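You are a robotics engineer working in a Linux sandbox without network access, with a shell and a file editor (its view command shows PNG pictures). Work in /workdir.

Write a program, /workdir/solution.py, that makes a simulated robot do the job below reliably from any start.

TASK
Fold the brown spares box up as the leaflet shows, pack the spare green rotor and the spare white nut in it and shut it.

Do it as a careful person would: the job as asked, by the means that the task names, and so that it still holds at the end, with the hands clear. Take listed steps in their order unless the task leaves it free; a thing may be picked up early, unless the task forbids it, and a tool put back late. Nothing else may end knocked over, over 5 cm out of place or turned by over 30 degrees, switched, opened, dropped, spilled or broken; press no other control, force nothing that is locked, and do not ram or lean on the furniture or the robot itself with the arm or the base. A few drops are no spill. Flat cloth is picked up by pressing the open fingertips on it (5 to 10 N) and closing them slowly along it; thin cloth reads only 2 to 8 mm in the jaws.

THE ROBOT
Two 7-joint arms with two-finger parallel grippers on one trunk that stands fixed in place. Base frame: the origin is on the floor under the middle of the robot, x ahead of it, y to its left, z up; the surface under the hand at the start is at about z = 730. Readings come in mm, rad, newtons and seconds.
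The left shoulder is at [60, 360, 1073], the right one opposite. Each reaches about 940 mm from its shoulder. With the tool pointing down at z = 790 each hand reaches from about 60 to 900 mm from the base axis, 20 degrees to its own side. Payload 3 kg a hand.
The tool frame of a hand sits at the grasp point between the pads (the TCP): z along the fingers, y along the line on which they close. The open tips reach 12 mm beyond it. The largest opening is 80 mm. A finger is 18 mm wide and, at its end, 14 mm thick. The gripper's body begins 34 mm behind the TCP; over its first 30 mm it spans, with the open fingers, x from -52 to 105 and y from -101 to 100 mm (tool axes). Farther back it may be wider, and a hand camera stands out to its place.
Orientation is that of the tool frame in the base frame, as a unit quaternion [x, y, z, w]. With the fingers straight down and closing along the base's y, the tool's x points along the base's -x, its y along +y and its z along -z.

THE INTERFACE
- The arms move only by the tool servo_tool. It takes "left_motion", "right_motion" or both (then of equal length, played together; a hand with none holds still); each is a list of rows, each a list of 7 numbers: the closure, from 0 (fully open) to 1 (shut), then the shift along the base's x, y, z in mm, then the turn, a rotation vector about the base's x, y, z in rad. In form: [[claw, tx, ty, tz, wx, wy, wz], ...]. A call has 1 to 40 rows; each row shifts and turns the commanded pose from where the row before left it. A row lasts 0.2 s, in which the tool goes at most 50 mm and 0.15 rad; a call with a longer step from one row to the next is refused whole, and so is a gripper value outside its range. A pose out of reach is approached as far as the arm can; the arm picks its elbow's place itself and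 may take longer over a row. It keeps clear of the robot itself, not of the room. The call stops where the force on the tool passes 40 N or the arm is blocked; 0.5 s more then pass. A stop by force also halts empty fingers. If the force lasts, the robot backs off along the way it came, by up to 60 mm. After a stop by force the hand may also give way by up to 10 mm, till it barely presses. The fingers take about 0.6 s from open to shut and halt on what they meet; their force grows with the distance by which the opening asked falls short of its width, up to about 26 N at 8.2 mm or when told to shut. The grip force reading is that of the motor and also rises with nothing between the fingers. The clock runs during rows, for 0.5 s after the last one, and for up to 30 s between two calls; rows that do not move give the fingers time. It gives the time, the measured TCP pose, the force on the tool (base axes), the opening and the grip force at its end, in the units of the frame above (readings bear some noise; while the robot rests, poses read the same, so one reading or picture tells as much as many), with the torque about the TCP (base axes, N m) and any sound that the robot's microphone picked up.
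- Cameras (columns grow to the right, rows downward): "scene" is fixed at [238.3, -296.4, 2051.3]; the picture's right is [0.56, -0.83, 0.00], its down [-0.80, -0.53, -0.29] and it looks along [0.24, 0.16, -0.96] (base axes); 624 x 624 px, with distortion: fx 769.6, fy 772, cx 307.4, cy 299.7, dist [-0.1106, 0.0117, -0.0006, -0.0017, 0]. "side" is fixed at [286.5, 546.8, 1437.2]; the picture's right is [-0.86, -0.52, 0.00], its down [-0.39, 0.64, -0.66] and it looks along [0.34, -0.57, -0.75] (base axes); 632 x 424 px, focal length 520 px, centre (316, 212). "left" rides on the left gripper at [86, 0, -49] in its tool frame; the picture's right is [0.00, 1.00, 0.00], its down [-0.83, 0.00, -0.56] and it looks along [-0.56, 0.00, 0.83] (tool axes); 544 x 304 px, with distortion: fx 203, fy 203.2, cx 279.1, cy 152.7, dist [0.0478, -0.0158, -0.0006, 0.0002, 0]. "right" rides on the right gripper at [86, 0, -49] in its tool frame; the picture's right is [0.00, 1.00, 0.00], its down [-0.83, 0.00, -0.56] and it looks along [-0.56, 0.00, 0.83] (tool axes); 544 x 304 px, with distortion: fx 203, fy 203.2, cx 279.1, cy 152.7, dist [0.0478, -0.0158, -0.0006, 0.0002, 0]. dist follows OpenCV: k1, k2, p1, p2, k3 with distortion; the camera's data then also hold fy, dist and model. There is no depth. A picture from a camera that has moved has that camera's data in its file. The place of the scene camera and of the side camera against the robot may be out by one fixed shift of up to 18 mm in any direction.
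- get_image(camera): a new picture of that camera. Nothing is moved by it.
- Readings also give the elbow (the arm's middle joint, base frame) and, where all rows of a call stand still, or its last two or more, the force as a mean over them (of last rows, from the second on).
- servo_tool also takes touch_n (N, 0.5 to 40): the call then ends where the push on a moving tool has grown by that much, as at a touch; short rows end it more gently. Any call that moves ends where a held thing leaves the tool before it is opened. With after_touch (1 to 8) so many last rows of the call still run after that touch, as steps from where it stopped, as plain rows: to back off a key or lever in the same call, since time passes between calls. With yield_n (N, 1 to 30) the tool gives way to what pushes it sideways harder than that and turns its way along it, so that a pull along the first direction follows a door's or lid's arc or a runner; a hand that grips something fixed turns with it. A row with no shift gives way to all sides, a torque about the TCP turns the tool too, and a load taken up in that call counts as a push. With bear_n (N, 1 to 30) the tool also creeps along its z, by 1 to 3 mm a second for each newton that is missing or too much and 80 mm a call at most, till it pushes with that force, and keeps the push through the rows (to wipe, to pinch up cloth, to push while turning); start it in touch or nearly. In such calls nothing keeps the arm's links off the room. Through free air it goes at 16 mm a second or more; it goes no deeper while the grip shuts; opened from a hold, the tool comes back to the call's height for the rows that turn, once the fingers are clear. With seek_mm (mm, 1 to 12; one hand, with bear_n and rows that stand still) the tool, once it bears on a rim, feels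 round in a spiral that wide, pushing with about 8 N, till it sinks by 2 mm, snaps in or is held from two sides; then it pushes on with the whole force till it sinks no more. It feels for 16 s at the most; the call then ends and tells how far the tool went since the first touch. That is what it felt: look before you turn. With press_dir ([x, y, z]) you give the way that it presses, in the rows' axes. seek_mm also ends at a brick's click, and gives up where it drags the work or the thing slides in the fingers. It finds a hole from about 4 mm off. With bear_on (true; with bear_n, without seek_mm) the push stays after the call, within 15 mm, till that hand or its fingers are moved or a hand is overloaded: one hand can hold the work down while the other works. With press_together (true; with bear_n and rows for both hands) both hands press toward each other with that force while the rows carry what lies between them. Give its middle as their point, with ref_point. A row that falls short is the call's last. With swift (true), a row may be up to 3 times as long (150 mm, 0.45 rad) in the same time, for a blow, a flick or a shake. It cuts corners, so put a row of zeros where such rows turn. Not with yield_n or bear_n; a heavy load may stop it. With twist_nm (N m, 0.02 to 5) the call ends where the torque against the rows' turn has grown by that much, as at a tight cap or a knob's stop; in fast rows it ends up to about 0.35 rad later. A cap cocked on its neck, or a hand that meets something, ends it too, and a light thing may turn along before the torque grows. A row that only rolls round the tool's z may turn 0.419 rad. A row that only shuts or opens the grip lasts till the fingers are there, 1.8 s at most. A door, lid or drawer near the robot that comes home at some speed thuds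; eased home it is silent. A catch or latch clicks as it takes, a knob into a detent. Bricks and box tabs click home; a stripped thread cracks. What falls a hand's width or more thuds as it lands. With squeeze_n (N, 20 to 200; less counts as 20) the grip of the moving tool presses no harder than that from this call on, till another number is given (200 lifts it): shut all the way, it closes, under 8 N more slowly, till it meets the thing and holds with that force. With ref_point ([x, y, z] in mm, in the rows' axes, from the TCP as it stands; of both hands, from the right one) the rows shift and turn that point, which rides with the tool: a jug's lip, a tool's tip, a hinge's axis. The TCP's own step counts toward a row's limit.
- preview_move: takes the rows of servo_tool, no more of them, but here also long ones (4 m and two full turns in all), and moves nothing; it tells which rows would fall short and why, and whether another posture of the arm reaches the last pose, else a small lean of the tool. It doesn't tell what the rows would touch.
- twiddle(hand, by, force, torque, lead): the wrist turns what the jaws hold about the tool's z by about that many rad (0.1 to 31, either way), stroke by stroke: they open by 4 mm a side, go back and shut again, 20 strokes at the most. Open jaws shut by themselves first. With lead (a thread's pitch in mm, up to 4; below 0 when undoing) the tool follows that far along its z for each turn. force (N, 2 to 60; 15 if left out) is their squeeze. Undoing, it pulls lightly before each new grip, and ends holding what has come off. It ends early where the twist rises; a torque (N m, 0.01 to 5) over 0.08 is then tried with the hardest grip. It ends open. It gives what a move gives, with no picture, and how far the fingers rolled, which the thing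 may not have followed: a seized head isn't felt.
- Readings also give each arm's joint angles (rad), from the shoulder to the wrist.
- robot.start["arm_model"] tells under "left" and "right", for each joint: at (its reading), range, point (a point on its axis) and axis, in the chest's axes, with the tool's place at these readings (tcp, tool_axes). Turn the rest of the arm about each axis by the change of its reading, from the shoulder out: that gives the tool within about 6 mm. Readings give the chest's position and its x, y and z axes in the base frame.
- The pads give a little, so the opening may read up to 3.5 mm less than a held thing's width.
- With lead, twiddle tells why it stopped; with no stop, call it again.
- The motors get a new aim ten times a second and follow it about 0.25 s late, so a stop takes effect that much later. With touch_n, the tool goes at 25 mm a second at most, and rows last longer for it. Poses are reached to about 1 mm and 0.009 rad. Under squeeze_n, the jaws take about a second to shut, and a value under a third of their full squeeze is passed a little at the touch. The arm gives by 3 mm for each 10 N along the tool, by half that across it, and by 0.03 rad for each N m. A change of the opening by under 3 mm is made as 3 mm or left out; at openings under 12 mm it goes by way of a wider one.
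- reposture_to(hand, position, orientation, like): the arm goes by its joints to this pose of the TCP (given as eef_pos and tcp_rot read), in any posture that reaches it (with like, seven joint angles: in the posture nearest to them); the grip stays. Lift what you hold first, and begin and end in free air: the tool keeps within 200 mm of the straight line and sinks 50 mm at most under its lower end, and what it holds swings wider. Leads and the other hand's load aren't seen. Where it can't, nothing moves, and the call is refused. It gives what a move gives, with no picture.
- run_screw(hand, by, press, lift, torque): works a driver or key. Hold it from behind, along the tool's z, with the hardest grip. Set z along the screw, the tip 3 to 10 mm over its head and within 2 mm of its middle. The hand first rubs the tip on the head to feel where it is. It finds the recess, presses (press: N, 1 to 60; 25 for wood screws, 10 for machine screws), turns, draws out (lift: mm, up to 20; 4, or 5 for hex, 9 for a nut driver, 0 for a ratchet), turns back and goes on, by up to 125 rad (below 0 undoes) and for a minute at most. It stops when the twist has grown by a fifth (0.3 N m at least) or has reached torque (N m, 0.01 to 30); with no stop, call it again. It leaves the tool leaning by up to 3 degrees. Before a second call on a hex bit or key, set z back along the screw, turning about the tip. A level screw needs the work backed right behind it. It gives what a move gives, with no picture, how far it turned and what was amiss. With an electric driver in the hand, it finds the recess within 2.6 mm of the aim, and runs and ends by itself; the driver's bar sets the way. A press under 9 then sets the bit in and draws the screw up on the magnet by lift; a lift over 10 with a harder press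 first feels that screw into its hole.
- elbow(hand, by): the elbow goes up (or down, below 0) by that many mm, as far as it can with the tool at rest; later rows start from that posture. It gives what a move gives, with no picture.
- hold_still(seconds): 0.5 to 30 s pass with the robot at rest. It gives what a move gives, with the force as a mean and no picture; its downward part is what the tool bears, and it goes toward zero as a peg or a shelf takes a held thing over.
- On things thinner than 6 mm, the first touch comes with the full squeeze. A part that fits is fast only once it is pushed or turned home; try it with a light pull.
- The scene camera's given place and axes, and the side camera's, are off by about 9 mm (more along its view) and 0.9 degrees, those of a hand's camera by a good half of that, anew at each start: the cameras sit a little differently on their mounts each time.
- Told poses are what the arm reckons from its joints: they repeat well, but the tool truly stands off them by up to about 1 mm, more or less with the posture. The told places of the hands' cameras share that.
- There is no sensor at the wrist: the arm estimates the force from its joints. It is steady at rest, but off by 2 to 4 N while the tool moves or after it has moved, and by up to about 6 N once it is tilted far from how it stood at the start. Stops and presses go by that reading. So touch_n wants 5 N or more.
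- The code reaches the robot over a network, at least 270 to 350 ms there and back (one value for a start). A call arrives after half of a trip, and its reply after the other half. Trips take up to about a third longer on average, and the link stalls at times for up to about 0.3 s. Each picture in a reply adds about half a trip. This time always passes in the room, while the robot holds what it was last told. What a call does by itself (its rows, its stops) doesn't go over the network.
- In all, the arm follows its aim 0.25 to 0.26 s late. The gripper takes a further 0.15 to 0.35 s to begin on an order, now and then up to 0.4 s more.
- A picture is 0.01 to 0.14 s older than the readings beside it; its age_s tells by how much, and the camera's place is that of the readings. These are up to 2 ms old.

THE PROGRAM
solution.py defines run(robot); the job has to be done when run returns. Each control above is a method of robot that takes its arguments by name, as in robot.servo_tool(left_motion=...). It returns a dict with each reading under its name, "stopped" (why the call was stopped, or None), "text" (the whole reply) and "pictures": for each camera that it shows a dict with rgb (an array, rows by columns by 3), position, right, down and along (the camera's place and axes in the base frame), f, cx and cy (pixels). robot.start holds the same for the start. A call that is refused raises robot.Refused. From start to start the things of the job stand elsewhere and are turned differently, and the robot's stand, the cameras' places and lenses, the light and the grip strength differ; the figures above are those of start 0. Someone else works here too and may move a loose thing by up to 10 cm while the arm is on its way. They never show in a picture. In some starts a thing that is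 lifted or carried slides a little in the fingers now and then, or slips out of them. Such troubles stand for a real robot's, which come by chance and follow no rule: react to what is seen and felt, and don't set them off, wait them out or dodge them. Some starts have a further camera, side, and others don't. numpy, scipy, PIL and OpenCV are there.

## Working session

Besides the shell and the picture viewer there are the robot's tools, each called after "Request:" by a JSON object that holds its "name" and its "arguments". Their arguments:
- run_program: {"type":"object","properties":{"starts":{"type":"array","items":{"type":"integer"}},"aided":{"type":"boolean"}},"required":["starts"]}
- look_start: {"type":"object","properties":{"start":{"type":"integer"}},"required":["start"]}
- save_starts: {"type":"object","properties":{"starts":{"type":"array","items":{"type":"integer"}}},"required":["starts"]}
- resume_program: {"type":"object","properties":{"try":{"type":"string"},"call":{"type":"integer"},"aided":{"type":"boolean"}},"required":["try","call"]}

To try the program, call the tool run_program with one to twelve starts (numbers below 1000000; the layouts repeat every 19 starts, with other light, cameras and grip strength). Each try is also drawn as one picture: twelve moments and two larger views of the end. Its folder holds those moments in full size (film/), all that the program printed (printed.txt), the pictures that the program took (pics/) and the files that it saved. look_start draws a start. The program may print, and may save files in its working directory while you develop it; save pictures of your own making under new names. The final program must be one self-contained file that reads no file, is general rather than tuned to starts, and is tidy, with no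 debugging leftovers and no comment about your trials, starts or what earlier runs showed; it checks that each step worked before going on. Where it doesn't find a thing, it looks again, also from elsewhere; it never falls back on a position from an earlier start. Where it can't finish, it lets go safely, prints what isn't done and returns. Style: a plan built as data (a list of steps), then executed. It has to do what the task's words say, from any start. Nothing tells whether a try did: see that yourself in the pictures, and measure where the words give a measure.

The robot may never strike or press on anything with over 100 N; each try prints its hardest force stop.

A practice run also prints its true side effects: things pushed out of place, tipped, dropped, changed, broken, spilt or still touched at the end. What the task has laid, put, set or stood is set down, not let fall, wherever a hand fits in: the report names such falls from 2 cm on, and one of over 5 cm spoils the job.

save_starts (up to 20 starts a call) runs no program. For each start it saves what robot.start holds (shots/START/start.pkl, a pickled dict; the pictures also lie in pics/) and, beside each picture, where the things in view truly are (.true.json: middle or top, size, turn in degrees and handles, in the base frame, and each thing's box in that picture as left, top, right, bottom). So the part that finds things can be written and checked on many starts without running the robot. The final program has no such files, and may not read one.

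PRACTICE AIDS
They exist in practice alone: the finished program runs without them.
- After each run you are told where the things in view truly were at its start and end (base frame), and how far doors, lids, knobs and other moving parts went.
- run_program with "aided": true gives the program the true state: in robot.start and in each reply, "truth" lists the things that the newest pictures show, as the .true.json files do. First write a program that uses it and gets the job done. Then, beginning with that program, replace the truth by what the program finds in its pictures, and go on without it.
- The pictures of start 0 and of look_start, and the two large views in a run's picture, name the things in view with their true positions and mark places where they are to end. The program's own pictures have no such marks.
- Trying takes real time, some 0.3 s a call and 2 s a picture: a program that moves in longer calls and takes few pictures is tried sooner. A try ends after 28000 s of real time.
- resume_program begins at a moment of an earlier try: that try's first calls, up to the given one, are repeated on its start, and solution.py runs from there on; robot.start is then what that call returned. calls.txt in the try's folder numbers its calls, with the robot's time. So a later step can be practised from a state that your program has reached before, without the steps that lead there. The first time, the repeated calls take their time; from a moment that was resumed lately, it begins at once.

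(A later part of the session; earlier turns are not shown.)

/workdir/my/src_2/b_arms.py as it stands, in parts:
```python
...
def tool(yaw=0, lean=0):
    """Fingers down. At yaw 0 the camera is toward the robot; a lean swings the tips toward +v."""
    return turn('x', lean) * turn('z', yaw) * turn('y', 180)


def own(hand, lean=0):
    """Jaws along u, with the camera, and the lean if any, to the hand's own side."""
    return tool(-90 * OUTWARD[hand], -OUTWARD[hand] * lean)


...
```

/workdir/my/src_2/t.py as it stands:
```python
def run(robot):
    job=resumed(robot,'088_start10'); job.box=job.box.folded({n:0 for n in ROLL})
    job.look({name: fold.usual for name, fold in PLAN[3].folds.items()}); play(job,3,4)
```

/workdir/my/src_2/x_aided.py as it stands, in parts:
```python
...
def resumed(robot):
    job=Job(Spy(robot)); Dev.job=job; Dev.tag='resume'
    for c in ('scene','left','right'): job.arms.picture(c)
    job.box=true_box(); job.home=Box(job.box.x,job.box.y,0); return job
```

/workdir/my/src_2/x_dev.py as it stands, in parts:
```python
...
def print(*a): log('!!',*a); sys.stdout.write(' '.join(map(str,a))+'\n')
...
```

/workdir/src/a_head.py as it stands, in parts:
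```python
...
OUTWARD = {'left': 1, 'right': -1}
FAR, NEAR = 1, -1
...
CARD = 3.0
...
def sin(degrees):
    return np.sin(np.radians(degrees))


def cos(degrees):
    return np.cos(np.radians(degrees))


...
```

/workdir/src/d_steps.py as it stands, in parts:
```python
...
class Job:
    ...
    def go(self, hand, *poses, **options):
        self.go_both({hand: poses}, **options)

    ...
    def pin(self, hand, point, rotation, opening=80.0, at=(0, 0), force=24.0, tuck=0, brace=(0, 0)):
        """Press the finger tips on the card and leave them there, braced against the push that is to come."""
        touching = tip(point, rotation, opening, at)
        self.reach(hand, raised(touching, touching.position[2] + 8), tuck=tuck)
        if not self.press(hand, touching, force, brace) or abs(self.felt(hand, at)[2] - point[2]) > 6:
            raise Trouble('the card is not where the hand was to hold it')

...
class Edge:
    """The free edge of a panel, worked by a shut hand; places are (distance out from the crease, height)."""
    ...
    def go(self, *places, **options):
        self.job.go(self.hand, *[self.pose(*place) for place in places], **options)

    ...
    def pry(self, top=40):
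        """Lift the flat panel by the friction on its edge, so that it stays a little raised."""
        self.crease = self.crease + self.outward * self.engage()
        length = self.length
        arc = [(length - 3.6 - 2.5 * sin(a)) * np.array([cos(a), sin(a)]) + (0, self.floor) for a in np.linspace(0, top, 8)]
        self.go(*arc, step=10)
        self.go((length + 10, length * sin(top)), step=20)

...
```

```bash
cd /workdir && cat src/e_plan.py src/dev.py src/x_dev.py src/t.py
```

```text
# ----------------------------------------------------------------------------------------------- the plan

Step = namedtuple('Step', 'name action room folds spares clicks', defaults=(None, {}, (), False))
Fold = namedtuple('Fold', 'least usual most')

BLANK = (-138, 150, -191, 346)
SIDE_ROOM = room(428, BLANK, (150, 243, -150, 10))
FRONT_ROOM = room(440, BLANK, (150, 180, -225, -30), (-12, 12, -230, -191), (38, 62, -272, -191))
TRAY_AND_LID = (-125, 135, -95, 380)
BACK_ROOM = room(440, BLANK, (135, 180, 30, 225))
FAR_WING_ROOM = room(490, TRAY_AND_LID, (135, 245, 216, 375))
NEAR_WING_ROOM = room(522, TRAY_AND_LID)
LID_ROOM = room(490, TRAY_AND_LID)

RAISED, SPLAYED, SQUARE, TUCKABLE = Fold(76, 86, 110), Fold(-70, -35, 30), Fold(78, 90, 105), Fold(52, 72, 125)
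HIDDEN = Fold(45, 90, 125)

PLAN = [
    Step('stand the near side up', partial(fold_side, s=NEAR), None,
         {'near side': RAISED, 'near front ear': SPLAYED, 'near back ear': SPLAYED}),
    Step('stand the far side up', partial(fold_side, s=FAR), SIDE_ROOM,
         {'far side': RAISED, 'far front ear': SPLAYED, 'far back ear': SPLAYED}),
    Step('turn the back ears in', partial(turn_ears, where='back'), BACK_ROOM,
         {'near back ear': SQUARE, 'far back ear': SQUARE}),
    Step('turn the front ears in', partial(turn_ears, where='front'), FRONT_ROOM,
         {'near front ear': SQUARE, 'far front ear': SQUARE}),
    Step('roll the front wall over the ears', roll_front_wall, FRONT_ROOM,
         {'front wall': SQUARE, 'wall top': HIDDEN, 'inner wall': HIDDEN, 'near side': SQUARE, 'far side': SQUARE,
          'near front ear': HIDDEN, 'far front ear': HIDDEN}, clicks=True),
    Step('bend the far wing up', partial(fold_wing, s=FAR), FAR_WING_ROOM, {'far wing': SQUARE}),
    Step('bend the near wing up', partial(fold_wing, s=NEAR), NEAR_WING_ROOM, {'near wing': SQUARE}),
    Step('bend the flap up', fold_flap, LID_ROOM, {'flap': TUCKABLE}),
    Step('raise the back wall', raise_back_wall, LID_ROOM,
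         {'back wall': Fold(12, 29, 125), 'lid': Fold(-15, 0, 125)}),
    Step('pack the rotor', partial(pack, spare=ROTOR), spares=[ROTOR]),
    Step('pack the nut', partial(pack, spare=NUT), spares=[NUT]),
    Step('shut the lid', shut_lid, None, {'back wall': Fold(80, 89, 100), 'lid': Fold(82, 92, 105)}),
]
TRIES = 5


def make_room(job, steps):
    """Slide the box if it lies askew or the first of these steps would be cramped; the later ones have a say."""
    def cost(home):
        first, *later = (max(job.eyes.crowding(needed, home), -12) for needed in rooms)
        return first + sum(6 if lack > -3 else 0.1 * lack for lack in later) + 0.01 * np.hypot(home.x - 510, home.y - 20)
    rooms = list({id(step.room): step.room for step in steps if step.room}.values())
    home = min((Box(x, y, 0, job.box.angles) for x in range(420, 615, 5) for y in range(-35, 125, 5)), key=cost)
    bearable = max(0, job.eyes.crowding(rooms[0], home) + 6)
    for _ in range(3):
        if abs(job.box.yaw) < 6 and job.eyes.crowding(rooms[0], job.box) <= bearable:
            return
        slide(job, home)
        job.look({})


def done(job, step):
    return (all(fold.least <= job.box.angles[name] <= fold.most for name, fold in step.folds.items())
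            and all(map(job.packed, step.spares)) and (job.arms.clicks or not step.clicks))


def carry_out(job, steps):
    """Do the first of these steps, and again if the pictures don't show it done."""
    step = steps[0]
    for _ in range(TRIES):
        try:
            if step.room:
                make_room(job, steps)
            step.action(job)
        except Trouble as trouble:
            print(f'While trying to {step.name}: {trouble}')
        job.look({name: fold.usual for name, fold in step.folds.items()})
        if done(job, step):
            return
    raise Trouble(f'could not {step.name}')


def run(robot):
    job, steps = Job(robot), list(PLAN)
    try:
        job.survey()
        while steps:
            carry_out(job, steps)
            steps.pop(0)
        print('The box is folded, packed and shut.')
    except (Trouble, robot.Refused) as trouble:
        if job.box:
            with suppress(Trouble, robot.Refused):
                job.lift_off(CRUISE)
        print(f'Stopped: {trouble}. Not done: {"; ".join(step.name for step in steps)}.')
# ---- development harness (never part of the final program)
import sys, pickle, traceback
sys.path.insert(0,'/workdir')
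import kin, card
SH={'near side':'LS','far side':'RS','near front ear':'LF','far front ear':'RF','near back ear':'LB','far back ear':'RB','front wall':'FW','wall top':'WT','inner wall':'IW','back wall':'BW','lid':'LID','near wing':'LW','far wing':'RW','flap':'FL'}
TN={n:'brown spares box '+n.replace('near','left').replace('far','right').replace(' wing',' lid wing').replace('flap','lid flap') for n in SH}
def I(v): return ','.join(str(int(round(x))) for x in v)
def log(*a):
    with open('log.txt','a') as f: f.write(' '.join(map(str,a))+'\n')
class Dev:
    truth={}; F={}; told={}; job=None; n=0; pics=[]
    arms={h:kin.Arm(pickle.load(open('/workdir/shots/0/start.pkl','rb')),h) for h in HANDS}
def note(r):
    for t in r.get('truth') or []: Dev.truth[t['name']]=t
def true_box():
    b=Dev.truth.get('brown spares box')
    if not b: return None
    yaw=[b['yaw']]
    for n,o in (('near side',90),('far side',-90),('front wall',180),('back wall',0)):
        if TN[n] in Dev.truth:
            a=Dev.truth[TN[n]]['axis']; y=(np.degrees(np.arctan2(a[1],a[0]))-o+180)%360-180
            if abs(y-b['yaw'])<0.9: yaw.append(y)
    return Box(*b['centre'][:2],float(np.mean(yaw)),{n:Dev.truth[TN[n]]['now'] for n in SH if TN[n] in Dev.truth})
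class Spy:
    def __init__(s,robot):
        s.r=robot; s.start={**{k:v for k,v in pickle.load(open('/workdir/shots/0/start.pkl','rb')).items() if k in('arm_model','chest position')},**robot.start}; s.Refused=getattr(robot,'Refused',Exception); note(robot.start)
    def get_image(s,camera):
        r=s.r.get_image(camera=camera); note(r); return r
    def elbow(s,**k):
        r=s.r.elbow(**k); note(r); log('  elbow',k,I(r[k['hand']+'_elbow'])); return r
    def hold_still(s,**k):
        r=s.r.hold_still(**k); note(r); return r
    def reposture_to(s,**k):
        r=s.r.reposture_to(**k); note(r); log('  reposture'); return r
    def servo_tool(s,**k):
        r=s.r.servo_tool(**k); note(r); job=Dev.job
        box=job.box or Box(0,0,0); o=''
        where=[f for f in traceback.extract_stack()[:-1] if f.name not in('go','go_both','play','recover','<listcomp>')][-1]
        for h in HANDS:
            if h+'_motion' not in k:
                F=turn('z',-box.yaw).apply(r[h+'_force'])
                if np.linalg.norm(F-Dev.F.get(h,0))>4: o+=f' ({h[0]} F {I(F)})'; Dev.F[h]=F
                continue
            Dev.F[h]=turn('z',-box.yaw).apply(r[h+'_force'])
            aim=job.arms.aim[h].position+np.sum(np.array(k[h+'_motion'])[:,1:4],0); p=np.array(r[h+'_eef_pos']); Z=turn('z',-box.yaw); w=r[h+'_gripper_width']
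            o+=f" {h[0].upper()} {I(box.from_base(p))} e {I(Z.apply(p-aim))} F {I(Z.apply(r[h+'_force']))}"+(f" w{w:.1f}" if 0.3<w<79 else '')
        extra=[l.replace(' (the readings are from after the stop); the commanded pose is now the measured one','').replace('out of reach, approached as far as the arm can','OOR')[:110] for l in r['text'].split('\n') if not l.startswith(('t:','left_','right_','chest ','left joints allow','stops so far','hardest press','right joints allow'))]
        t=true_box(); a=''
        if t:
            for n,v in t.angles.items():
                if abs(v-Dev.told.get(n,0))>=1.5: Dev.told[n]=v; a+=f' {SH[n]}={v:.0f}'
            d=box.from_base(t.origin)[:2]; b=Dev.truth['brown spares box']; st=f" box={I(d)} y{t.yaw-box.yaw:.0f}"+(f" t{b['tilt']}" if b['tilt'] else '')
            if job.box and (np.abs(d).max()>1.6 or abs(t.yaw-box.yaw)>0.9 or b['tilt']): a+=st
            for h in HANDS:
                c=card.clearance({SH[n]:v for n,v in t.angles.items()},t.from_base(r[h+'_eef_pos']),(turn('z',-t.yaw)*Rotation.from_quat(r[h+'_tcp_rot'])).as_matrix(),r[h+'_gripper_width'],0)
                a+=''.join(f" {h[0].upper()}:{n}{v:.0f}" for n,v in c.items() if not n.startswith(('tip','fing')))
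        g,n=kin.arm_gap(Dev.arms,{h:r[h+'_joint angles'] for h in HANDS})
        if g<28: a+=f' GAP {n}{g:.0f}'
        for h in HANDS:
            if r[h+'_elbow'][1]<-425: a+=f" ELBOW{r[h+'_elbow'][1]:.0f}"
        log(f"[{r['t']:.0f}] {where.name}",o,*extra,'|'+a)
        with open('data.pkl','ab') as f: pickle.dump(({k:v for k,v in r.items() if k not in('pictures','text')},{h+'':job.arms.aim[h].position for h in HANDS},where.name),f)
        return r
def keep(pics,tag,box=None,**more):
    Dev.n+=1; t=true_box()
    pickle.dump(dict(**more,pics=pics,tag=tag,truth=dict(Dev.truth),true=t and (t.x,t.y,t.yaw,t.angles),guess=box and (box.x,box.y,box.yaw,box.angles)),open(f'look{Dev.n:02d}.pkl','wb'))

# ---- dev hooks
_run=run; _init=Job.__init__; _cal=Eyes.calibrate; _fit=fit_box; _carry=carry_out; _spot=spot; _slide=slide
def _i(s,robot): _init(s,robot); Dev.job=s
Job.__init__=_i
def errs(b,names=()):
    t=true_box()
    if b is None: return 'NONE'
    o=f'at {b.x:.0f},{b.y:.0f} y{b.yaw:.1f}'
    if t: o+=f' err {b.x-t.x:.1f},{b.y-t.y:.1f},{b.yaw-t.yaw:.1f}'
    return o+''.join(f' {SH[n]}={b.angles[n]:.0f}'+(f'({t.angles[n]:.0f})' if t else '') for n in names)
def _c(s,rounds,guess):
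    b=_cal(s,rounds,guess); keep([p[h] for p in rounds for h in HANDS],'survey'); log('>> survey',errs(b))
    pickle.dump((s.mounts,s.colours,s.depths),open('eyes.pkl','wb')); return b
Eyes.calibrate=_c
def fit_box(views,box,expected):
    b=_fit(views,box,expected); keep([v.picture for v in views],Dev.tag,box,expected=expected,fit=(b.x,b.y,b.yaw,b.angles))
    log('>>',errs(b,expected),f'q{fit_quality(views,b):.2f} clicks {Dev.job.arms.clicks}'); return b
def spot(view,likeness,middle,reach):
    p=_spot(view,likeness,middle,reach); n='rotor' if likeness is rotor_likeness else 'nut'
    t=Dev.truth.get({'rotor':'spare green rotor','nut':'spare white nut'}[n]); keep([view.picture],'spot '+n,Dev.job.box,middle=middle,reach=reach,found=p)
    log('>> spot',n,None if p is None else I(p[:2]),I(t['centre']) if t else ''); return p
def slide(job,home):
    log(f'== slide to {home.x},{home.y}',[round(float(job.eyes.crowding(r,home))) for r in (SIDE_ROOM,FRONT_ROOM,BACK_ROOM,FAR_WING_ROOM,NEAR_WING_ROOM)]); _slide(job,home)
def carry_out(job,steps):
    Dev.tag=steps[0].name; log('==',Dev.tag); _carry(job,steps)
def print(*a): log('!!',*a); sys.stdout.write(' '.join(map(str,a))+'\n')
def resumed(robot,tr):
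    import glob
    job=Job(Spy(robot)); Dev.tag='resume'
    job.eyes.mounts,job.eyes.colours,job.eyes.depths=pickle.load(open(glob.glob(f'/workdir/runs/{tr}*/eyes.pkl')[0],'rb'))
    pickle.dump((job.eyes.mounts,job.eyes.colours,job.eyes.depths),open('eyes.pkl','wb'))
    for c in ('scene','left','right'): job.arms.picture(c)
    job.box=true_box(); return job
def play(job,first,last=None):
    steps=PLAN[first:]
    try:
        for k in range(len(PLAN[first:last])): carry_out(job,steps[k:])
    except Trouble as t: print('END',t)
def run(robot): _run(Spy(robot))
def run(robot):
    job=resumed(robot,'096_start39')
    for s in (FAR,NEAR):
        if s == NEAR:
            worker, holder = near_side_hands(job.box)
            job.pin(holder, (55, 28 * OUTWARD[holder], CARD), own(holder, 16), at=(TIP_HALF_WIDTH, 0), brace=(s, 0))
        else:
            worker = 'right'
            job.pin('left', (-76, 30, CARD), tool(), brace=(s, 0))
        edge = Edge(job, worker, (96.5 * s, 45 * OUTWARD[worker]), (s, 0), 48.5, own(worker, 12))
        length=48.5; reach=length-7
        def place(a,dig=2):
            if a <= 85: return length * cos(a) + 1.5 * sin(a) - 3.5, length * sin(a) - 5.5
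            return reach * cos(a) - sin(a), 1.5 + reach * sin(a) - 1.5 * cos(a) - dig * max(0, -cos(a))
        job.reach(worker, edge.pose(35,38))
        edge.go(*[place(a) for a in range(70,141,10)],step=10)
        try:
            for a in ((150,156,162,168,174) if s==FAR else (150,156,162,166)): edge.go(place(a),step=3)
        except Trouble as t: print(t)
        edge.go(*[place(a) for a in np.arange(150, 88, -15)], (15, length - 3), (15, length + 30), step=14)
        job.stand_back()
```

```bash
cd /workdir && cat my/G; ls runs | tail -12; my/G 099_start39 "^== stand the near" 1,45 | cut -c1-170
```

```text
#!/bin/bash
# my/G try from-pattern [lines]: shortened log
d=$(ls -d /workdir/runs/$1* | tail -1)
awk -v p="$2" '$0~p{f=1} f' $d/log.txt | grep -v "reposture\|engage\|stand_back\|lift_off" | sed -E 's/_front_wall(_over)?//; s/_inner_wall//; s/stopped in row ([0-9]+) \((.)[a-z]* hand\): the force on the tool passed its limit at/STOP\1\2/; s/ [LR]:body-[A-Z]+-?[0-9]+//g' | sed -n "${3:-1,60}p" | cut -c1-${C:-160}
096_start38
096_start39
096_start40
096_start41
096_start42
096_start43
097_start39
098_start39
099_start38
099_start39
099_start40
099_start42
== stand the near side up
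[22] reach  R 55,-22,25 e 0,0,0 F 0,-2,1 |
[24] press  R 53,-24,17 e 2,1,10 F 3,-3,21 |
[29] reach  L -137,48,20 e 0,0,0 F -1,1,2 |
[41] pry  L -146,48,41 e -5,0,-1 F -14,5,3 | LS=34
[42] pry  L -167,47,43 e 0,0,0 F -4,1,1 | LS=12
[43] sweep  L -165,47,20 e 0,-1,0 F -2,0,0 |
[48] sweep  L -74,47,35 e -7,-1,15 F -6,0,10 (r F 2,-4,8) STOP20l 42 N | LS=147 LF=-29 LB=-29 box=2,0 y-0
[50] sweep  R 55,-24,17 e 4,0,9 F 4,-5,24 | box=4,1 y-0
[51] sweep  L -68,47,32 e -1,-1,13 F -2,2,10 (r F 1,-2,5) STOP2l 42 N | LS=154 LF=-58 LB=-58 box=7,1 y-0 L:cam-LB-9
[53] sweep  R 55,-25,17 e 4,0,10 F 6,-6,24 | box=7,1 y-0 L:cam-LB-9
[54] sweep  L -66,47,26 e 2,-1,6 F -1,1,24 | LS=161 LF=-77 LB=-77 box=7,1 y-0 L:cam-LB-15
[57] sweep  L -124,48,87 e 0,0,-3 F 0,-1,1 | LS=91 LF=-38 LB=-38 box=7,1 y-0
>> at 510,-38 y-19.8 err -0.2,-0.3,0.1 LS=91(91) LF=-40(-38) LB=-17(-38) q0.97 clicks 0
== stand the far side up
== slide to 535,25 [-42, -15, -42, -41, -13]
[74] reach  L -97,20,38 e 0,0,0 F -1,-1,2 w59.7 |
[76] slide  L -97,20,38 e 0,0,0 F -1,-1,2 w2.9 |
[79] slide  L -95,54,38 e 0,0,0 F 0,-1,0 w2.9 | box=2,68 y20
[82] slide  L -96,20,80 e 0,0,0 F 0,0,1 w60.1 |
>> at 535,26 y0.5 err 0.0,-0.0,0.5 q0.98 clicks 0
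[97] reach  L -76,30,23 e 0,0,0 F -1,1,2 |
[99] press  L -75,30,15 e 0,-1,10 F -4,4,28 |
[104] reach  R 137,-47,21 e 0,0,0 F -1,-1,2 |
[112] pry  R 146,-50,43 e 3,-2,2 F 10,-3,0 | RS=36 box=-1,-2 y-1
[114] pry  R 167,-47,43 e -1,0,0 F 0,-2,0 | RS=13 box=-1,-2 y-1
[115] sweep  R 166,-47,20 e 0,1,0 F 1,0,1 | box=-1,-2 y-1
[120] sweep  R 73,-47,34 e 5,1,14 F 6,-2,24 | RS=147 RF=-24 RB=-24 box=-1,-2 y-1
[123] sweep  R 124,-47,91 e -1,0,1 F 1,-1,1 | RS=78 RF=-22 RB=-22 box=-1,-2 y-1
>> at 534,25 y-0.2 err 0.4,-0.3,0.3 RS=78(78) RF=-22(-22) RB=-21(-22) q0.94 clicks 0
== turn the back ears in
[141] reach  R 0,-124,23 e 0,0,1 F 1,-1,2 w60.1 |
[143] press  R -1,-124,15 e 1,1,7 F -2,-3,18 w60.1 |
[148] reach  L -128,82,46 e 0,0,0 F 0,1,1 |
[153] turn_ears  L -77,50,47 e 0,0,0 F -1,-2,4 | LS=82 LB=170
[156] turn_ears  L -61,133,102 e -1,1,1 F -1,1,2 | LB=88
[157] hover  L -60,133,126 e 0,1,1 F 1,2,2 |
[161] reach  L 128,82,47 e 0,0,0 F 0,2,2 |
[166] turn_ears  L 77,50,47 e 0,0,0 F -2,0,1 | RB=164
[169] turn_ears  L 59,132,102 e -1,0,0 F -1,2,2 | RB=85
>> at 534,24 y-0.5 err -0.8,0.2,0.2 LB=87(88) RB=89(85) q0.92 clicks 0
== turn the front ears in
[188] reach  L 0,124,22 e 0,0,0 F -2,0,3 w60.1 |
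[189] press  L -1,125,15 e 1,0,7 F -3,5,19 w60.1 |
[194] reach  R -128,-82,47 e 0,0,0 F 1,-2,2 |
```

```bash
cd /workdir && cat src/c_vision.py
```

```text
# ----------------------------------------------------------------------------------------------- the eyes

class View:
    """A hand camera's picture. Colours are log ratios against the card's own, so that light and cast drop out."""

    def __init__(self, picture, mount, card_colour=(0, 0)):
        self.picture, self.mount = picture, mount
        self.axes = np.array([picture['right'], picture['down'], picture['along']], float)
        red, self.shade, blue = cv2.split(np.log(cv2.GaussianBlur(picture['rgb'].astype('f4'), (0, 0), 0.8) + 2))
        self.red, self.yellow = (cv2.GaussianBlur(ratio, (0, 0), 1.0) - float(card)
                                 for ratio, card in zip((red - self.shade, self.shade - blue), card_colour))
        rows, columns = np.indices(red.shape)
        fingers = (rows > picture['cy'] + 0.2 * picture['f']) & (abs(columns - picture['cx']) > 0.3 * picture['f'])
        self.clear = (~fingers).astype('f4')
        self.brown = ((self.red > -0.06) & (self.yellow < 0.5)).astype('f4')
        self.card = self.brown * (self.yellow > -0.08) * np.clip(1.3 - (self.red - 0.53 * self.yellow) / 0.07, 0, 1)
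        self.evidence = (2 * self.card - 1) * self.clear

    @property
    def eye(self):
        return self.picture['position'] + self.mount[:3] @ self.axes

    def project(self, points, mount=None):
        mount = self.mount if mount is None else mount
        local = ((points - self.picture['position']) @ self.axes.T - mount[:3]) @ cv2.Rodrigues(np.radians(mount[3:]))[0]
        x, y = (np.clip(local[..., axis] / np.maximum(local[..., 2], 1), -1.5, 1.5) for axis in (0, 1))
        k1, k2, p1, p2, k3 = self.picture.get('dist', np.zeros(5))
        r2 = x * x + y * y
        swell = 1 + r2 * (k1 + r2 * (k2 + r2 * k3))
        x, y = x * swell + 2 * p1 * x * y + p2 * (r2 + 2 * x * x), y * swell + 2 * p2 * x * y + p1 * (r2 + 2 * y * y)
        return np.stack([self.picture['cx'] + self.picture['f'] * x,
                         self.picture['cy'] + self.picture.get('fy', self.picture['f']) * y], -1)

    @staticmethod
    def read(image, pixels):
        """The image's values at a table of pixels, and 0 outside it."""
        return cv2.remap(image, pixels.astype('f4'), None, cv2.INTER_LINEAR)

    def edges(self, box, reach):
        """The box's rim in the picture, with the strength of the picture's edge at each pixel across it."""
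        pixels, ahead, outside = (self.project(box.place(RIM.point + step, self.eye)) for step in (0, RIM.along, RIM.out))
        normals = (ahead - pixels) @ [[0, 1], [-1, 0]]
        lengths = np.linalg.norm(normals, axis=1) + 1e-9
        normals *= (np.sign(np.sum(normals * (outside - pixels), 1)) / lengths)[:, None]
        across = pixels[:, None] + normals[:, None] * np.arange(-reach - 1, reach + 2)[:, None]
        shade, card = self.read(self.shade, across), self.read(self.card, across)
        strength = abs(shade[:, 2:] - shade[:, :-2]) / 0.3 + np.maximum(0, card[:, :-2] - card[:, 2:])
        seen = box.shows(self.eye) * (self.read(self.clear, across).min(1) > 0.99)
        return Edges(pixels, normals, seen * lengths, strength)

    def card_covered(self, box):
        """The pixels of card that the box covers, less those of anything else."""
        covered = np.zeros(self.card.shape, 'u1')
        for panel, spin, shift in zip(PANELS.values(), *box.frames()):
            corners = self.project(np.array(panel.outline) @ spin[:, :2].T + shift)
            cv2.fillPoly(covered, [np.round(8 * corners).astype('i4')], 1, shift=3)
        return float(self.evidence[covered > 0].sum())


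Edges = namedtuple('Edges', 'pixels normals weights strength')


def table_grid(xs, ys, z=TABLE_Z):
    return np.stack(np.meshgrid(xs, ys, [z], indexing='ij'), -1)[:, :, 0]


def card_colour(views):
    """The commonest warm colour in the middle of the table: card is far more even than wood."""
    grid = table_grid(np.arange(420, 660, 4), np.arange(-120, 300, 4))
    red, yellow, clear = np.concatenate(
        [[view.read(image, view.project(grid)).ravel() for image in (view.red, view.yellow, view.clear)] for view in views], 1)
    middles = np.arange(0, 0.6, 0.005)
    counts = np.histogram2d(red, yellow, 2 * [np.append(middles, 0.6) - 0.0025], weights=clear)[0]
    peak = np.unravel_index(cv2.GaussianBlur(counts, (0, 0), 1.5).argmax(), counts.shape)
    return middles[list(peak)]


def match_area(views, box):
    """Shift and turn the box, in ever finer steps, till its panels cover most card and least of all else."""
    evidence = [cv2.GaussianBlur(view.evidence, (0, 0), 2) for view in views]
    for step, count in ((16, 10), (6, 3)):
        steps, best = step * np.arange(-count, count + 1), []
        shifts = table_grid(steps, steps, 0).reshape(-1, 1, 3)
        for yaw in steps / 4:
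            points = box.moved(0, 0, yaw).place(RIM.point - 6 * RIM.out)[::3] + shifts
            scores = sum(view.read(image, view.project(points)).sum(1) for view, image in zip(views, evidence))
            best.append((scores.max(), *shifts[scores.argmax(), 0, :2], yaw))
        box = box.moved(*max(best)[1:])
    for move in 2 * ((3, 0, 0), (0, 3, 0), (0, 0, 0.7)):
        box = max((box.moved(*count * np.array(move)) for count in range(-10, 11)),
                  key=lambda trial: sum(view.card_covered(trial) for view in views))
    return box


def match_edges(views, box, reaches, mounts=()):
    """Draw the box's rim onto the nearest edges; the camera mounts given are corrected along with it."""
    def trial(view, change):
        for index, mount in enumerate(mounts):
            if mount is view.mount:
                return mount + change[3 + 6 * index:9 + 6 * index]
        return view.mount

    def misfit(change):
        moved = box.moved(*change[:3])
        gaps = [weights * np.sum((view.project(moved.place(RIM.point, view.eye), trial(view, change)) - found) * normals, 1)
                for view, (found, normals, weights) in zip(views, matches)]
        priors = [(mount + change[3 + 6 * index:9 + 6 * index]) / MOUNT_SPREAD for index, mount in enumerate(mounts)]
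        return np.concatenate([np.arctan(np.concatenate(gaps)), *priors])

    for reach in reaches:
        matches, offsets = [], np.arange(-reach, reach + 1)
        for view in views:
            pixels, normals, weights, strength = view.edges(box, reach)
            liking = (strength * (1 - 0.5 * (offsets / reach) ** 2) + 1e-6) ** 8
            near = liking * (abs(offsets - offsets[liking.argmax(1), None]) <= 1)
            found = pixels + normals * (near @ offsets / near.sum(1))[:, None]
            matches.append((found, normals, np.sqrt(weights) * np.clip(strength.max(1) - 0.2, 0, 1) * 2 / reach))
        change = least_squares(misfit, np.zeros(3 + 6 * len(mounts)), max_nfev=6).x
        box = box.moved(*change[:3])
        for index, mount in enumerate(mounts):
            mount += change[3 + 6 * index:9 + 6 * index]
    return box


MOUNT_SPREAD = np.array([3, 3, 7, 0.35, 0.35, 0.35])


def support(views, box):
    """How well the box explains the pictures: its rim lies on edges and its panels on card."""
    total = 0
    for view in views:
        edges = view.edges(box, 1)
        total += edges.weights @ (np.minimum((edges.strength * (0.7, 1, 0.7)).max(1), 1) - 0.4) + AREA * view.card_covered(box)
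    return total


AREA = 0.015


def match_folds(views, box, names, turns):
    """Try these turns on each fold in turn; a panel is also turned with the next one kept in its heading."""
    moves = [{name: 1} for name in names] + [{PANELS[name].parent: 1, name: -1} for name in names
                                             if PANELS[name].parent in names and PANELS[name].outward == PANELS[PANELS[name].parent].outward]
    for move in moves:
        trials = [(box.folded({name: box.angles[name] + sign * by for name, sign in move.items()}), abs(by)) for by in turns]
        box = max((trial for trial in trials if all(map(trial[0].possible, move))),
                  key=lambda trial: support(views, trial[0]) - 0.01 * trial[1])[0]
    return box


def fit_box(views, box, expected):
    """Fit the box from its folds as they were and as they should be now, and take the better fit."""
    fits = []
    for guess in (box, box.folded(expected))[:1 + bool(expected)]:
        guess = match_edges(views, match_area(views, guess), (8, 4))
        for turns in (range(-120, 121, 5), range(-24, 25, 4), range(-4, 5)):
            guess = match_edges(views, match_folds(views, guess, expected, turns), (3,))
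        fits.append(guess)
    return max(fits, key=lambda fit: support(views, fit))


def fit_quality(views, box):
    """The share of the rim that lies on an edge, or 0 if little of it is in view."""
    edges = [view.edges(box, 2) for view in views]
    weights, strength = (np.concatenate(part) for part in zip(*[(edge.weights, edge.strength.max(1)) for edge in edges]))
    return weights @ (strength > 0.45) / max(weights.sum(), 60)


def ring(image, radius):
    return np.array([np.roll(image, (round(radius * cos(a)), round(radius * sin(a))), (0, 1)) for a in range(0, 360, 30)])


def rotor_likeness(view, pixels):
    """A dark hole with green all round it."""
    green = view.read(((view.red < -0.15) & (view.yellow > 0.25)).astype('f4'), pixels)
    shade = view.read(view.shade, pixels)
    return cv2.GaussianBlur(ring(green, 10).min(0) * np.clip(np.median(ring(shade, 8), 0) - shade, 0, 1), (0, 0), 1.2) / 0.2


def nut_likeness(view, pixels):
    """A small colourless disc that is lighter than all round it."""
    plain = view.read(((abs(view.red + 0.16) < 0.12) & (view.yellow < -0.1)).astype('f4'), pixels)
    blue, clear = view.read(view.shade - view.yellow, pixels), view.read(view.clear, pixels)
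    inner = ring(blue, 8)
    contrast = np.clip(inner.min(0) - ring(blue, 20), 0, 0.7).mean(0)
    alone = np.clip(5 * (inner.mean(0) - ring(cv2.dilate(blue, np.ones((9, 9))), 25).max(0)), 0, 1)
    return cv2.GaussianBlur(ring(plain, 6).mean(0) * ring(clear, 20).min(0) * np.minimum(contrast, alone), (0, 0), 2) / 0.3


def spot(view, likeness, middle, reach):
    """The likeliest place within so many mm (x, y) of the middle and at its height, if it is likely at all."""
    grid = table_grid(*[np.arange(centre - half - 30, centre + half + 30) for centre, half in zip(middle, reach)], middle[2])
    scores = likeness(view, view.project(grid))[30:-30, 30:-30]
    return grid[30:-30, 30:-30].reshape(-1, 3)[scores.argmax()] if scores.max() > 1 else None


class Eyes:
    """The hand cameras, what has been learnt about their mounts and colours, and a map of what is in the way."""

    CELL, CORNER = 4, np.array([100, -500])

    def __init__(self, arms):
        self.arms = arms
        self.mounts, self.colours, self.depths = {}, {}, None

    def view(self, hand, picture=None):
        return View(picture or self.arms.picture(hand), self.mounts[hand], self.colours[hand])

    def calibrate(self, rounds, guess):
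        """The flat blank, seen by each hand from two sides, shows how each camera sits on its mount."""
        for hand in HANDS:
            self.mounts[hand] = np.zeros(6)
            self.colours[hand] = card_colour([View(pictures[hand], self.mounts[hand]) for pictures in rounds])
        views = [self.view(hand, pictures[hand]) for pictures in rounds for hand in HANDS]
        box = match_edges(views, match_area(views, guess), (10, 6, 4, 2, 2), list(self.mounts.values()))
        self.chart(views)
        return box if min(fit_quality(views[:2], box), fit_quality(views[2:], box)) > GOOD_FIT else None

    def chart(self, views):
        """How deep each place lies in something that is neither table nor card; below 0, how far clear of it."""
        grid = table_grid(*[corner + self.CELL * np.arange(320) for corner in self.CORNER])
        blocked = np.any([view.read(view.clear * (1 - view.brown), view.project(grid)) > 0.5 for view in views], 0)
        blocked = cv2.morphologyEx(blocked.astype('u1'), cv2.MORPH_OPEN, np.ones((3, 3)))
        inside, outside = (cv2.distanceTransform(image, cv2.DIST_L2, 3) for image in (blocked, 1 - blocked))
        self.depths = self.CELL * (inside - outside)

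    def crowding(self, room, box):
        """By how many mm a step would be short of room or of reach with the box here; below 0, what it has to spare."""
        cells = np.clip(np.round((box.to_base(room.points)[:, :2] - self.CORNER) / self.CELL).astype(int), 0, 319)
        return max(self.depths[tuple(cells.T)].max(), room.nearest - box.x, box.x - 612, -35 - box.y, box.y - 120)


GOOD_FIT = 0.65
Room = namedtuple('Room', 'nearest points')


def room(nearest, *patches):
    """How near to the robot a step can be done, and the patches (u from, u to, v from, v to) it needs free."""
    return Room(nearest, np.concatenate([table_grid(np.linspace(*patch[:2], 25), np.linspace(*patch[2:], 25), 0).reshape(-1, 3)
                                         for patch in patches]))
```

```bash
cd /workdir && for s in 38 39 40 42; do echo "--- $s"; my/G 099_start$s "^== stand the near" 1,200 | grep -E "sweep.*(LS|RS)=|STOP.*\| (LS|RS)" | head -8 | cut -c1-150; done; my/G 099_start39 "^== turn the front" 1,60 | cut -c1-170
```

```text
--- 38
[36] pry  L -151,48,34 e -9,1,-7 F 1,-1,0 (r F -1,0,4) STOP8r 40 N | LS=5 box=2,-1 y-1
[47] sweep  L -70,46,32 e -2,-1,12 F -12,2,32 (r F 4,1,21) | LS=150 LF=-33 LB=-33 box=2,-1 y-1
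[50] sweep  L -125,49,90 e 0,1,0 F -1,-1,1 | LS=82 box=2,-1 y-1
[110] sweep  R 73,-47,34 e 5,0,14 F 5,-3,26 | RS=147 RF=-25 RB=-25 LF=-32 box=-1,-3 y-1
[113] sweep  R 123,-48,91 e 0,-1,1 F -1,0,-1 | RS=78 RF=-23 RB=-23 box=-1,-3 y-1
--- 39
[48] sweep  L -74,47,35 e -7,-1,15 F -6,0,10 (r F 2,-4,8) STOP20l 42 N | LS=147 LF=-29 LB=-29 box=2,0 y-0
[51] sweep  L -68,47,32 e -1,-1,13 F -2,2,10 (r F 1,-2,5) STOP2l 42 N | LS=154 LF=-58 LB=-58 box=7,1 y-0 L:cam-LB-9
[54] sweep  L -66,47,26 e 2,-1,6 F -1,1,24 | LS=161 LF=-77 LB=-77 box=7,1 y-0 L:cam-LB-15
[57] sweep  L -124,48,87 e 0,0,-3 F 0,-1,1 | LS=91 LF=-38 LB=-38 box=7,1 y-0
[120] sweep  R 73,-47,34 e 5,1,14 F 6,-2,24 | RS=147 RF=-24 RB=-24 box=-1,-2 y-1
[123] sweep  R 124,-47,91 e -1,0,1 F 1,-1,1 | RS=78 RF=-22 RB=-22 box=-1,-2 y-1
[295] push  (l F 1,3,4) R 56,-80,68 e 6,-9,21 F 1,-4,6 w57.1 STOP8r 44 N | RS=82 RF=115 LS=82 LF=115 box=7,6 y1
--- 40
[52] sweep  L -71,46,38 e -4,-1,18 F 1,1,6 (r F 0,-2,5) STOP20l 43 N | LS=144 LF=-25 LB=-25 box=9,-2 y-1
[53] sweep  R 54,-24,17 e 5,0,12 F 4,-3,28 | LS=142 LF=-20 LB=-19 box=9,-2 y-1
[55] sweep  L -67,47,31 e 0,-1,11 F -2,1,29 | LS=150 LF=-37 LB=-37 box=9,-2 y-1 L:cam-LB-3
[58] sweep  L -124,48,90 e -1,0,0 F 1,0,0 | LS=85 LF=-33 LB=-33 box=9,-2 y-1
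[125] sweep  R 74,-48,34 e 5,0,15 F 6,-4,26 | RS=147 RF=-25 RB=-25 box=0,-4 y-1
[128] sweep  R 124,-47,90 e 0,0,0 F -1,0,1 | RS=79 box=0,-4 y-1
--- 42
[46] sweep  L -71,47,38 e -5,-1,18 F -2,0,6 (r F -1,-2,4) STOP20l 42 N | LS=145 LF=-28 LB=-28 box=6,-1 y-1
[48] sweep  R 55,-25,17 e 4,1,11 F 3,-6,26 | LS=143 LF=-22 LB=-22 box=7,-1 y-1
[49] sweep  L -66,47,30 e 1,0,11 F -3,0,30 | LS=152 LF=-44 LB=-44 box=7,-1 y-1 L:cam-LB-6
[52] sweep  L -123,48,90 e -1,0,0 F 1,-1,2 | LS=85 LF=-35 LB=-35 box=6,-1 y-1
[116] sweep  R 72,-47,33 e 5,0,13 F 6,-3,29 | RS=148 RF=-27 RB=-27 box=-1,-3 y-1
[119] sweep  R 123,-47,91 e 0,0,1 F -1,0,0 | RS=80 box=-1,-3 y-1
== turn the front ears in
[188] reach  L 0,124,22 e 0,0,0 F -2,0,3 w60.1 |
[189] press  L -1,125,15 e 1,0,7 F -3,5,19 w60.1 |
[194] reach  R -128,-82,47 e 0,0,0 F 1,-2,2 |
[199] turn_ears  R -77,-50,47 e 0,0,0 F 1,-1,0 | LS=80 LF=169
[202] turn_ears  R -61,-132,102 e -1,0,0 F 1,-2,0 | LF=88
[203] hover  R -60,-132,126 e 0,0,1 F 0,-1,0 |
[207] reach  R 127,-82,46 e -1,0,0 F 1,-1,1 |
[212] turn_ears  R 76,-50,47 e -1,0,0 F -1,0,0 | RS=67 RF=158
[216] turn_ears  R 60,-132,102 e 0,0,1 F 1,-1,1 | RF=82
>> at 534,24 y-0.5 err -0.9,0.3,0.2 LF=92(88) RF=83(82) q0.83 clicks 0
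== roll the front wall over the ears
[232] reach  L -17,120,23 e 0,0,0 F 1,0,1 |
[234] press  L -18,119,15 e 1,0,9 F -3,5,25 |
[239] reach  R 0,-186,21 e 0,0,1 F 1,-1,1 |
[252] lift  R 0,-186,67 e 0,-2,1 F 1,-5,0 | FW=22 WT=11 IW=10
[254] lift  R -1,-214,20 e -1,0,0 F 1,-2,2 | FW=4 WT=-1 IW=-0
[257] lift  R 49,-236,15 e -1,0,1 F 1,1,0 w44.3 |
[259] lift  R 50,-226,31 e 0,-4,1 F 0,-9,1 w43.3 | FW=10 WT=2 IW=2
[262] lift  R 50,-176,85 e 0,-2,2 F 1,-3,1 w43.9 | FW=25 WT=48 IW=14
[263] hover  R 49,-175,125 e -1,0,0 F 0,-1,1 w44.3 | FW=7 WT=19 IW=-0
[266] reach  R 50,-174,32 e 0,0,0 F 0,-2,0 w60.3 |
[269] crease  R 50,-108,73 e 0,-1,1 F 2,-5,3 w60.2 | FW=26 WT=49 IW=12
[271] crease  R 50,-131,72 e 0,0,0 F 1,-2,0 w12.6 | WT=52 IW=9
[276] crease  R 50,-108,105 e 0,-1,1 F 1,-3,0 w2.9 | FW=63 WT=26 IW=-1 BW=3 box=1,0 y-0 t3
[278] crease  R 49,-106,104 e -1,0,0 F 1,-1,1 w44.3 | FW=50 WT=32 IW=2 BW=-0
[279] hover  R 49,-107,125 e -1,0,0 F 1,-1,0 w44.2 | FW=28 WT=26
[284] reach  R 50,-234,66 e 0,0,0 F 1,-2,1 w64.2 | box=2,0 y-0
[290] push  R 52,-89,69 e 2,-4,8 F -6,-16,23 w62.1 | FW=97 WT=56 IW=17 RS=77 RF=127 LS=76 LF=130 box=2,0 y0
[291] push  (l F -1,-1,7) R 55,-87,70 e 5,-16,22 F 2,-6,6 w70.3 STOP5r 44 N | FW=95 WT=59 RS=79 LS=79 LF=124 box=5,5 y1
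[293] push  L -17,120,15 e 2,1,9 F -1,8,29 (r F 2,-1,4) | FW=93 WT=63 IW=15 RF=120 LS=80 LF=120 box=5,5 y1
[295] push  (l F 1,3,4) R 56,-80,68 e 6,-9,21 F 1,-4,6 w57.1 STOP8r 44 N | RS=82 RF=115 LS=82 LF=115 box=7,6 y1
[297] push  L -16,121,15 e 4,2,9 F 5,9,28 | WT=65 box=7,6 y1
[299] push  (l F 0,4,6) R 58,-79,67 e 8,-8,19 F 3,-3,5 w56.6 STOP6r 46 N | WT=62 IW=22 RS=84 RF=106 LS=84 LF=106 box=8,7 y2
!! While trying to roll the front wall over the ears: STOP6r 46 N (the readings are from after the stop); the commanded pose is now the measured one
>> at 535,93 y4.0 err -1.2,0.8,-0.0 FW=54(52) WT=-12(36) IW=59(9) LS=89(84) RS=79(78) LF=84(88) RF=76(82) q0.92 clicks 0
[326] reach  L -17,120,22 e 0,0,-1 F -1,1,1 |
[328] press  L -18,119,15 e 2,1,9 F -2,6,27 |
[333] reach  R 50,-181,92 e 0,0,0 F 0,-1,1 w65.0 |
[337] push  R 51,-90,67 e 1,-4,6 F -3,-13,13 w63.4 | FW=92 WT=55 IW=32 RS=83 RF=108 LF=118
[339] push  R 54,-75,61 e 4,-3,13 F -2,-13,27 w55.1 | WT=53 IW=43 RS=85 LF=110
[341] roll  R 50,-71,34 e 0,0,0 F 0,0,5 w41.9 | FW=90 WT=79 IW=53 RS=88 RF=93 LS=89 LF=90
[344] roll  R 51,-81,20 e 1,0,1 F 3,0,3 w21.7 | WT=84 IW=79 RF=90
[346] lock  R 50,-86,21 e 0,0,1 F 0,-2,4 w12.7 | WT=70 IW=105
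[348] press  R 51,-88,20 e 3,-1,10 F -1,-4,22 w9.4 | WT=79 IW=101
[349] press  R 50,-88,18 e 4,0,12 F 1,-4,26 w9.4 heard: click, click |
[350] press  R 50,-88,18 e 5,0,15 F 2,-3,31 w9.4 |
[352] lock  R 50,-87,16 e 4,1,12 F 5,-2,24 w22.4 | WT=90 IW=90
[353] lock  R 50,-86,19 e 0,0,0 F 0,-2,0 w22.4 |
[355] press  R 50,-86,17 e 2,1,7 F 1,-2,12 w22.4 |
[356] press  R 50,-85,17 e 4,3,14 F 0,-2,24 w22.4 |
[358] lock  R 50,-86,20 e 0,0,0 F 0,-2,1 w22.4 |
>> at 536,92 y4.1 err 0.9,-0.1,0.1 FW=85(89) WT=102(90) IW=85(89) LS=91(90) RS=91(89) LF=86(90) RF=86(90) q0.97 clicks 2
== bend the far wing up
[388] reach  R -15,175,25 e 0,0,0 F 1,-1,0 w69.9 |
[390] press  R -14,174,17 e 0,1,9 F -4,-4,14 w69.8 |
[391] press  R -14,174,17 e 0,2,13 F -6,-3,21 w69.8 |
[396] reach  L 125,271,20 e 0,1,0 F 0,1,0 |
[405] pry  L 136,273,39 e 3,2,1 F 9,3,2 | RW=36
[406] pry  L 156,270,38 e -1,0,0 F -1,0,2 | RW=14
```

```bash
cd /workdir && my/G 098_start39 "." 1,40 | cut -c1-150; diff <(sed -n '/^def push_front_wall_over/,/^def gather/p' my/src_2/d_steps.py) <(sed -n '/^def push_front_wall_over/,/^def gather/p' src/d_steps.py)
```

```text
[136] reach  L -76,31,23 e 0,1,0 F -1,1,2 | RS=73 RF=-4 RB=-4 LS=74 LF=-9 LB=-9
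[137] pin  L -76,30,15 e 0,0,1 F -1,1,5 |
[138] press  L -76,30,15 e 0,-2,10 F -5,1,29 |
[143] reach  R 145,-47,50 e 0,1,0 F 1,-1,2 |
[146] run  R 81,-48,42 e 3,0,3 F 6,0,4 | RS=138 RF=-6 RB=-6
[147] run  R 78,-48,39 e 4,-1,5 F 7,0,9 | RS=143 RF=-17 RB=-17
[149] run  R 76,-48,37 e 4,-1,7 F 7,0,12 | RS=146 RF=-25 RB=-25
[150] run  R 75,-48,34 e 4,-1,9 F 5,-1,16 | RS=149 RF=-34 RB=-34
[151] run  R 72,-48,28 e 2,-1,7 F 3,-2,14 | RS=159 RF=-70 RB=-70 R:cam-RF-12
[152] run  R 71,-48,27 e 2,0,10 F 1,-2,18 | RS=160 RF=-77 RB=-77 R:cam-RF-13
[156] run  R 126,-48,90 e 1,-1,0 F 1,-1,1 | RS=91 RF=-38 RB=-38
[169] reach  R 58,-22,64 e 3,1,39 F 0,-2,5 STOP4r 40 N | RS=86
1,15c1,7
< def push_front_wall_over(job, folds):
<     """Push the wall up and over with the back of a finger, and walk that finger out to the inner wall's edge."""
<     job.reach('right', behind(*folds, 10, back=22))
<     way = [(40, 40, 10, 10), (48, 46, 14, 10), (60, 46, 14, 9), (72, 46, 14, 8), (80, 46, 14, 7),
<            (80, 58, 14, 5), (80, 70, 14, 5), (80, 84, 14, 5)]
<     way = np.maximum(way, np.add([*folds, 0], (8, 12, 8, 0)))
<     job.go('right', behind(*folds, 10), *[behind(*place) for place in way[:5]], step=10)
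<     job.go('right', *[behind(*place) for place in way[5:]], step=6)
<     job.go('right', astride(-55, 44), step=4)
<     job.go('right', astride(-55, 50.5), step=4)
<     for _ in range(3):
<         job.go('right', astride(-47, 50.5), astride(-59, 50.5), step=4)
<     job.go('right', astride(-47, 50.5), step=4)
<     job.go('right', astride(-45, 50.5, 48), astride(-43, 50.5, 52), astride(-41, 50.5, 56), astride(-38, 50.5, 60), step=3)
<     job.go('right', astride(-40, 50, 60), astride(-41, 43, 60), astride(-43, 36, 57), step=4)
---
> def push_front_wall_over(job, wall, top):
>     """Push the wall up against the sides and the inner wall over, and walk that finger out to its edge."""
>     rise = between([(wall, top, 0, 14), (90, min(top + 10, 78), 8, 16)], 4)
>     over = between([rise[-1], (90, 79, 12, 7)], 3)
>     job.reach('right', behind(wall, top, 0, 14, back=25, opening=64))
>     job.go('right', *[behind(*place, opening=64) for place in ((wall, top, 0, 14), *rise, *over)], step=8)
>     job.go('right', astride(-47, 44, 62), astride(-43, 36, 57), step=4)
```

```bash
cd /workdir && cp -r src my/src_3 && my/C 94 099_start39 && cat > src/t.py <<'EOF'
def run(robot):
    job=resumed(robot,'099_start39')
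    s=FAR; worker='right'
    job.pin('left', (-76, 30, CARD), tool(), brace=(s, 0))
    edge = Edge(job, worker, (96.5 * s, 45 * OUTWARD[worker]), (s, 0), 48.5, own(worker, 12))
    edge.pry()
    lowest=edge.floor+0.8
    length=48.5; reach=length-7
    def place(a,dig=2):
        if a <= 85: return length * cos(a) + 1.5 * sin(a) - 3.5, max(lowest,length * sin(a) - 5.5)
        return reach * cos(a) - sin(a), 1.5 + reach * sin(a) - 1.5 * cos(a) - dig * max(0, -cos(a))
    edge.go((length + 10, 30), (length + 8, lowest + 6), step=20)
    edge.go((length + 6, lowest), (length, lowest), *[place(a) for a in np.linspace(10, 130, 13)], step=10)
    try:
        for a in (138,144,150,156,162,168,174,180): edge.go(place(a),step=3)
    except Trouble as t: print(t)
    edge.go(*[place(a) for a in np.arange(150, 88, -15)], (15, length - 3), (15, length + 30), step=14)
EOF
./B t; cat my/C
```

```text
46 91.1 s get_image
#!/bin/bash
# call number of the last call that ended at or before time $1 in try $2
d=$(ls -d /workdir/runs/${2:-*}* | tail -1); awk -v t=$1 '$2<=t+0.6{l=$0} END{print l}' $d/calls.txt
```

Request:
{"name": "resume_program", "arguments": {"try": "099_start39", "call": 46, "aided": true}}

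```text
start 39: the program ran to its end; ended at 136 s after 27 calls; force stops 2, the hardest at 42 N; side effects: spares box is still touched; picture: runs/100_start39/film.png
truly, at the start (base frame, mm): brown spares box middle [505.0, -36.0, 731.0], turned -20.0 degrees; spare green rotor middle [533.0, -379.0, 746.0], turned 158.0 degrees; brown spares box inside top [505.0, -35.0, 733.0], turned -20.0 degrees; spare white nut middle [612.0, -324.0, 743.0], turned 128.0 degrees; grey tray middle [563.0, -363.0, 735.0], turned 128.0 degrees; brown spares box back wall middle [542.0, 70.0, 731.0], turned to -0.0 degrees (shut 90.0, open 0.0); brown spares box left back ear middle [429.0, 110.0, 731.0], turned to 0.0 degrees (shut 90.0, open 0.0); brown spares box left side middle [391.0, 4.0, 731.0], turned to 0.0 degrees (shut 90.0, open 0.0); brown spares box inner wall middle [448.0, -194.0, 731.0], turned to 0.0 degrees (shut 90.0, open 0.0); brown spares box lid middle [579.0, 172.0, 731.0], turned to 0.0 degrees (shut 90.0, open 0.0); brown spares box left lid wing middle [475.0, 212.0, 731.0], turned to 0.0 degrees (shut 90.0, open 0.0); brown spares box wall top middle [457.0, -169.0, 731.0], turned to -0.0 degrees (shut 90.0, open 0.0); brown spares box right back ear middle [656.0, 30.0, 731.0], turned to 0.0 degrees (shut 90.0, open 0.0); brown spares box right front ear middle [580.0, -185.0, 731.0], turned to -0.0 degrees (shut 90.0, open 0.0); brown spares box right side middle [618.0, -77.0, 731.0], turned to 0.0 degrees (shut 90.0, open 0.0); brown spares box front wall middle [467.0, -143.0, 731.0], turned to -0.0 degrees (shut 90.0, open 0.0)
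truly, at the end (base frame, mm): brown spares box middle [535.0, 23.0, 731.0], turned -1.0 degrees; spare green rotor middle [533.0, -379.0, 746.0], turned 158.0 degrees; brown spares box inside top [535.0, 25.0, 733.0], turned -1.0 degrees; spare white nut middle [612.0, -324.0, 743.0], turned 128.0 degrees; brown spares box left side middle [438.0, 25.0, 756.0], turned to 89.7 degrees (shut 90.0, open 0.0); brown spares box right side middle [630.0, 22.0, 756.0], turned to 92.5 degrees (shut 90.0, open 0.0); brown spares box left back ear middle [423.0, 132.0, 755.0], turned to -37.6 degrees (shut 90.0, open 0.0); brown spares box right front ear middle [647.0, -86.0, 756.0], turned to -39.5 degrees (shut 90.0, open 0.0); brown spares box back wall middle [536.0, 137.0, 731.0], turned to 0.0 degrees (shut 90.0, open 0.0); brown spares box left front ear middle [419.0, -84.0, 755.0], turned to -37.6 degrees (shut 90.0, open 0.0); brown spares box right back ear middle [649.0, 129.0, 756.0], turned to -39.6 degrees (shut 90.0, open 0.0); brown spares box front wall middle [533.0, -90.0, 732.0], turned to 0.1 degrees (shut 90.0, open 0.0); brown spares box wall top middle [533.0, -117.0, 732.0], turned to 0.0 degrees (shut 90.0, open 0.0); brown spares box left lid wing middle [427.0, 249.0, 732.0], turned to 0.2 degrees (shut 90.0, open 0.0); brown spares box inner wall middle [533.0, -144.0, 732.0], turned to -0.0 degrees (shut 90.0, open 0.0); brown spares box lid middle [537.0, 245.0, 732.0], turned to -0.0 degrees (shut 90.0, open 0.0)
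truly, parts that move: brown spares box back wall turns from 90 (shut) to 0 (open) degrees: -0 at the start, -0 to -0 on the way, 0 at the end; brown spares box left back ear turns from 90 (shut) to 0 (open) degrees: 0 at the start, -76.9 to 0.1 on the way, -37.6 at the end; brown spares box left side turns from 90 (shut) to 0 (open) degrees: 0 at the start, 0 to 160.8 on the way, 89.7 at the end; brown spares box inner wall turns from 90 (shut) to 0 (open) degrees: 0 at the start, 0 to 0 on the way, -0 at the end; brown spares box lid turns from 90 (shut) to 0 (open) degrees: 0 at the start, 0 to 0 on the way, -0 at the end; brown spares box left lid wing turns from 90 (shut) to 0 (open) degrees: 0 at the start, 0 to 0.2 on the way, 0.2 at the end; brown spares box wall top turns from 90 (shut) to 0 (open) degrees: -0 at the start, -0 to -0 on the way, 0 at the end; brown spares box right back ear turns from 90 (shut) to 0 (open) degrees: 0 at the start, -78.4 to 0.1 on the way, -39.6 at the end
```

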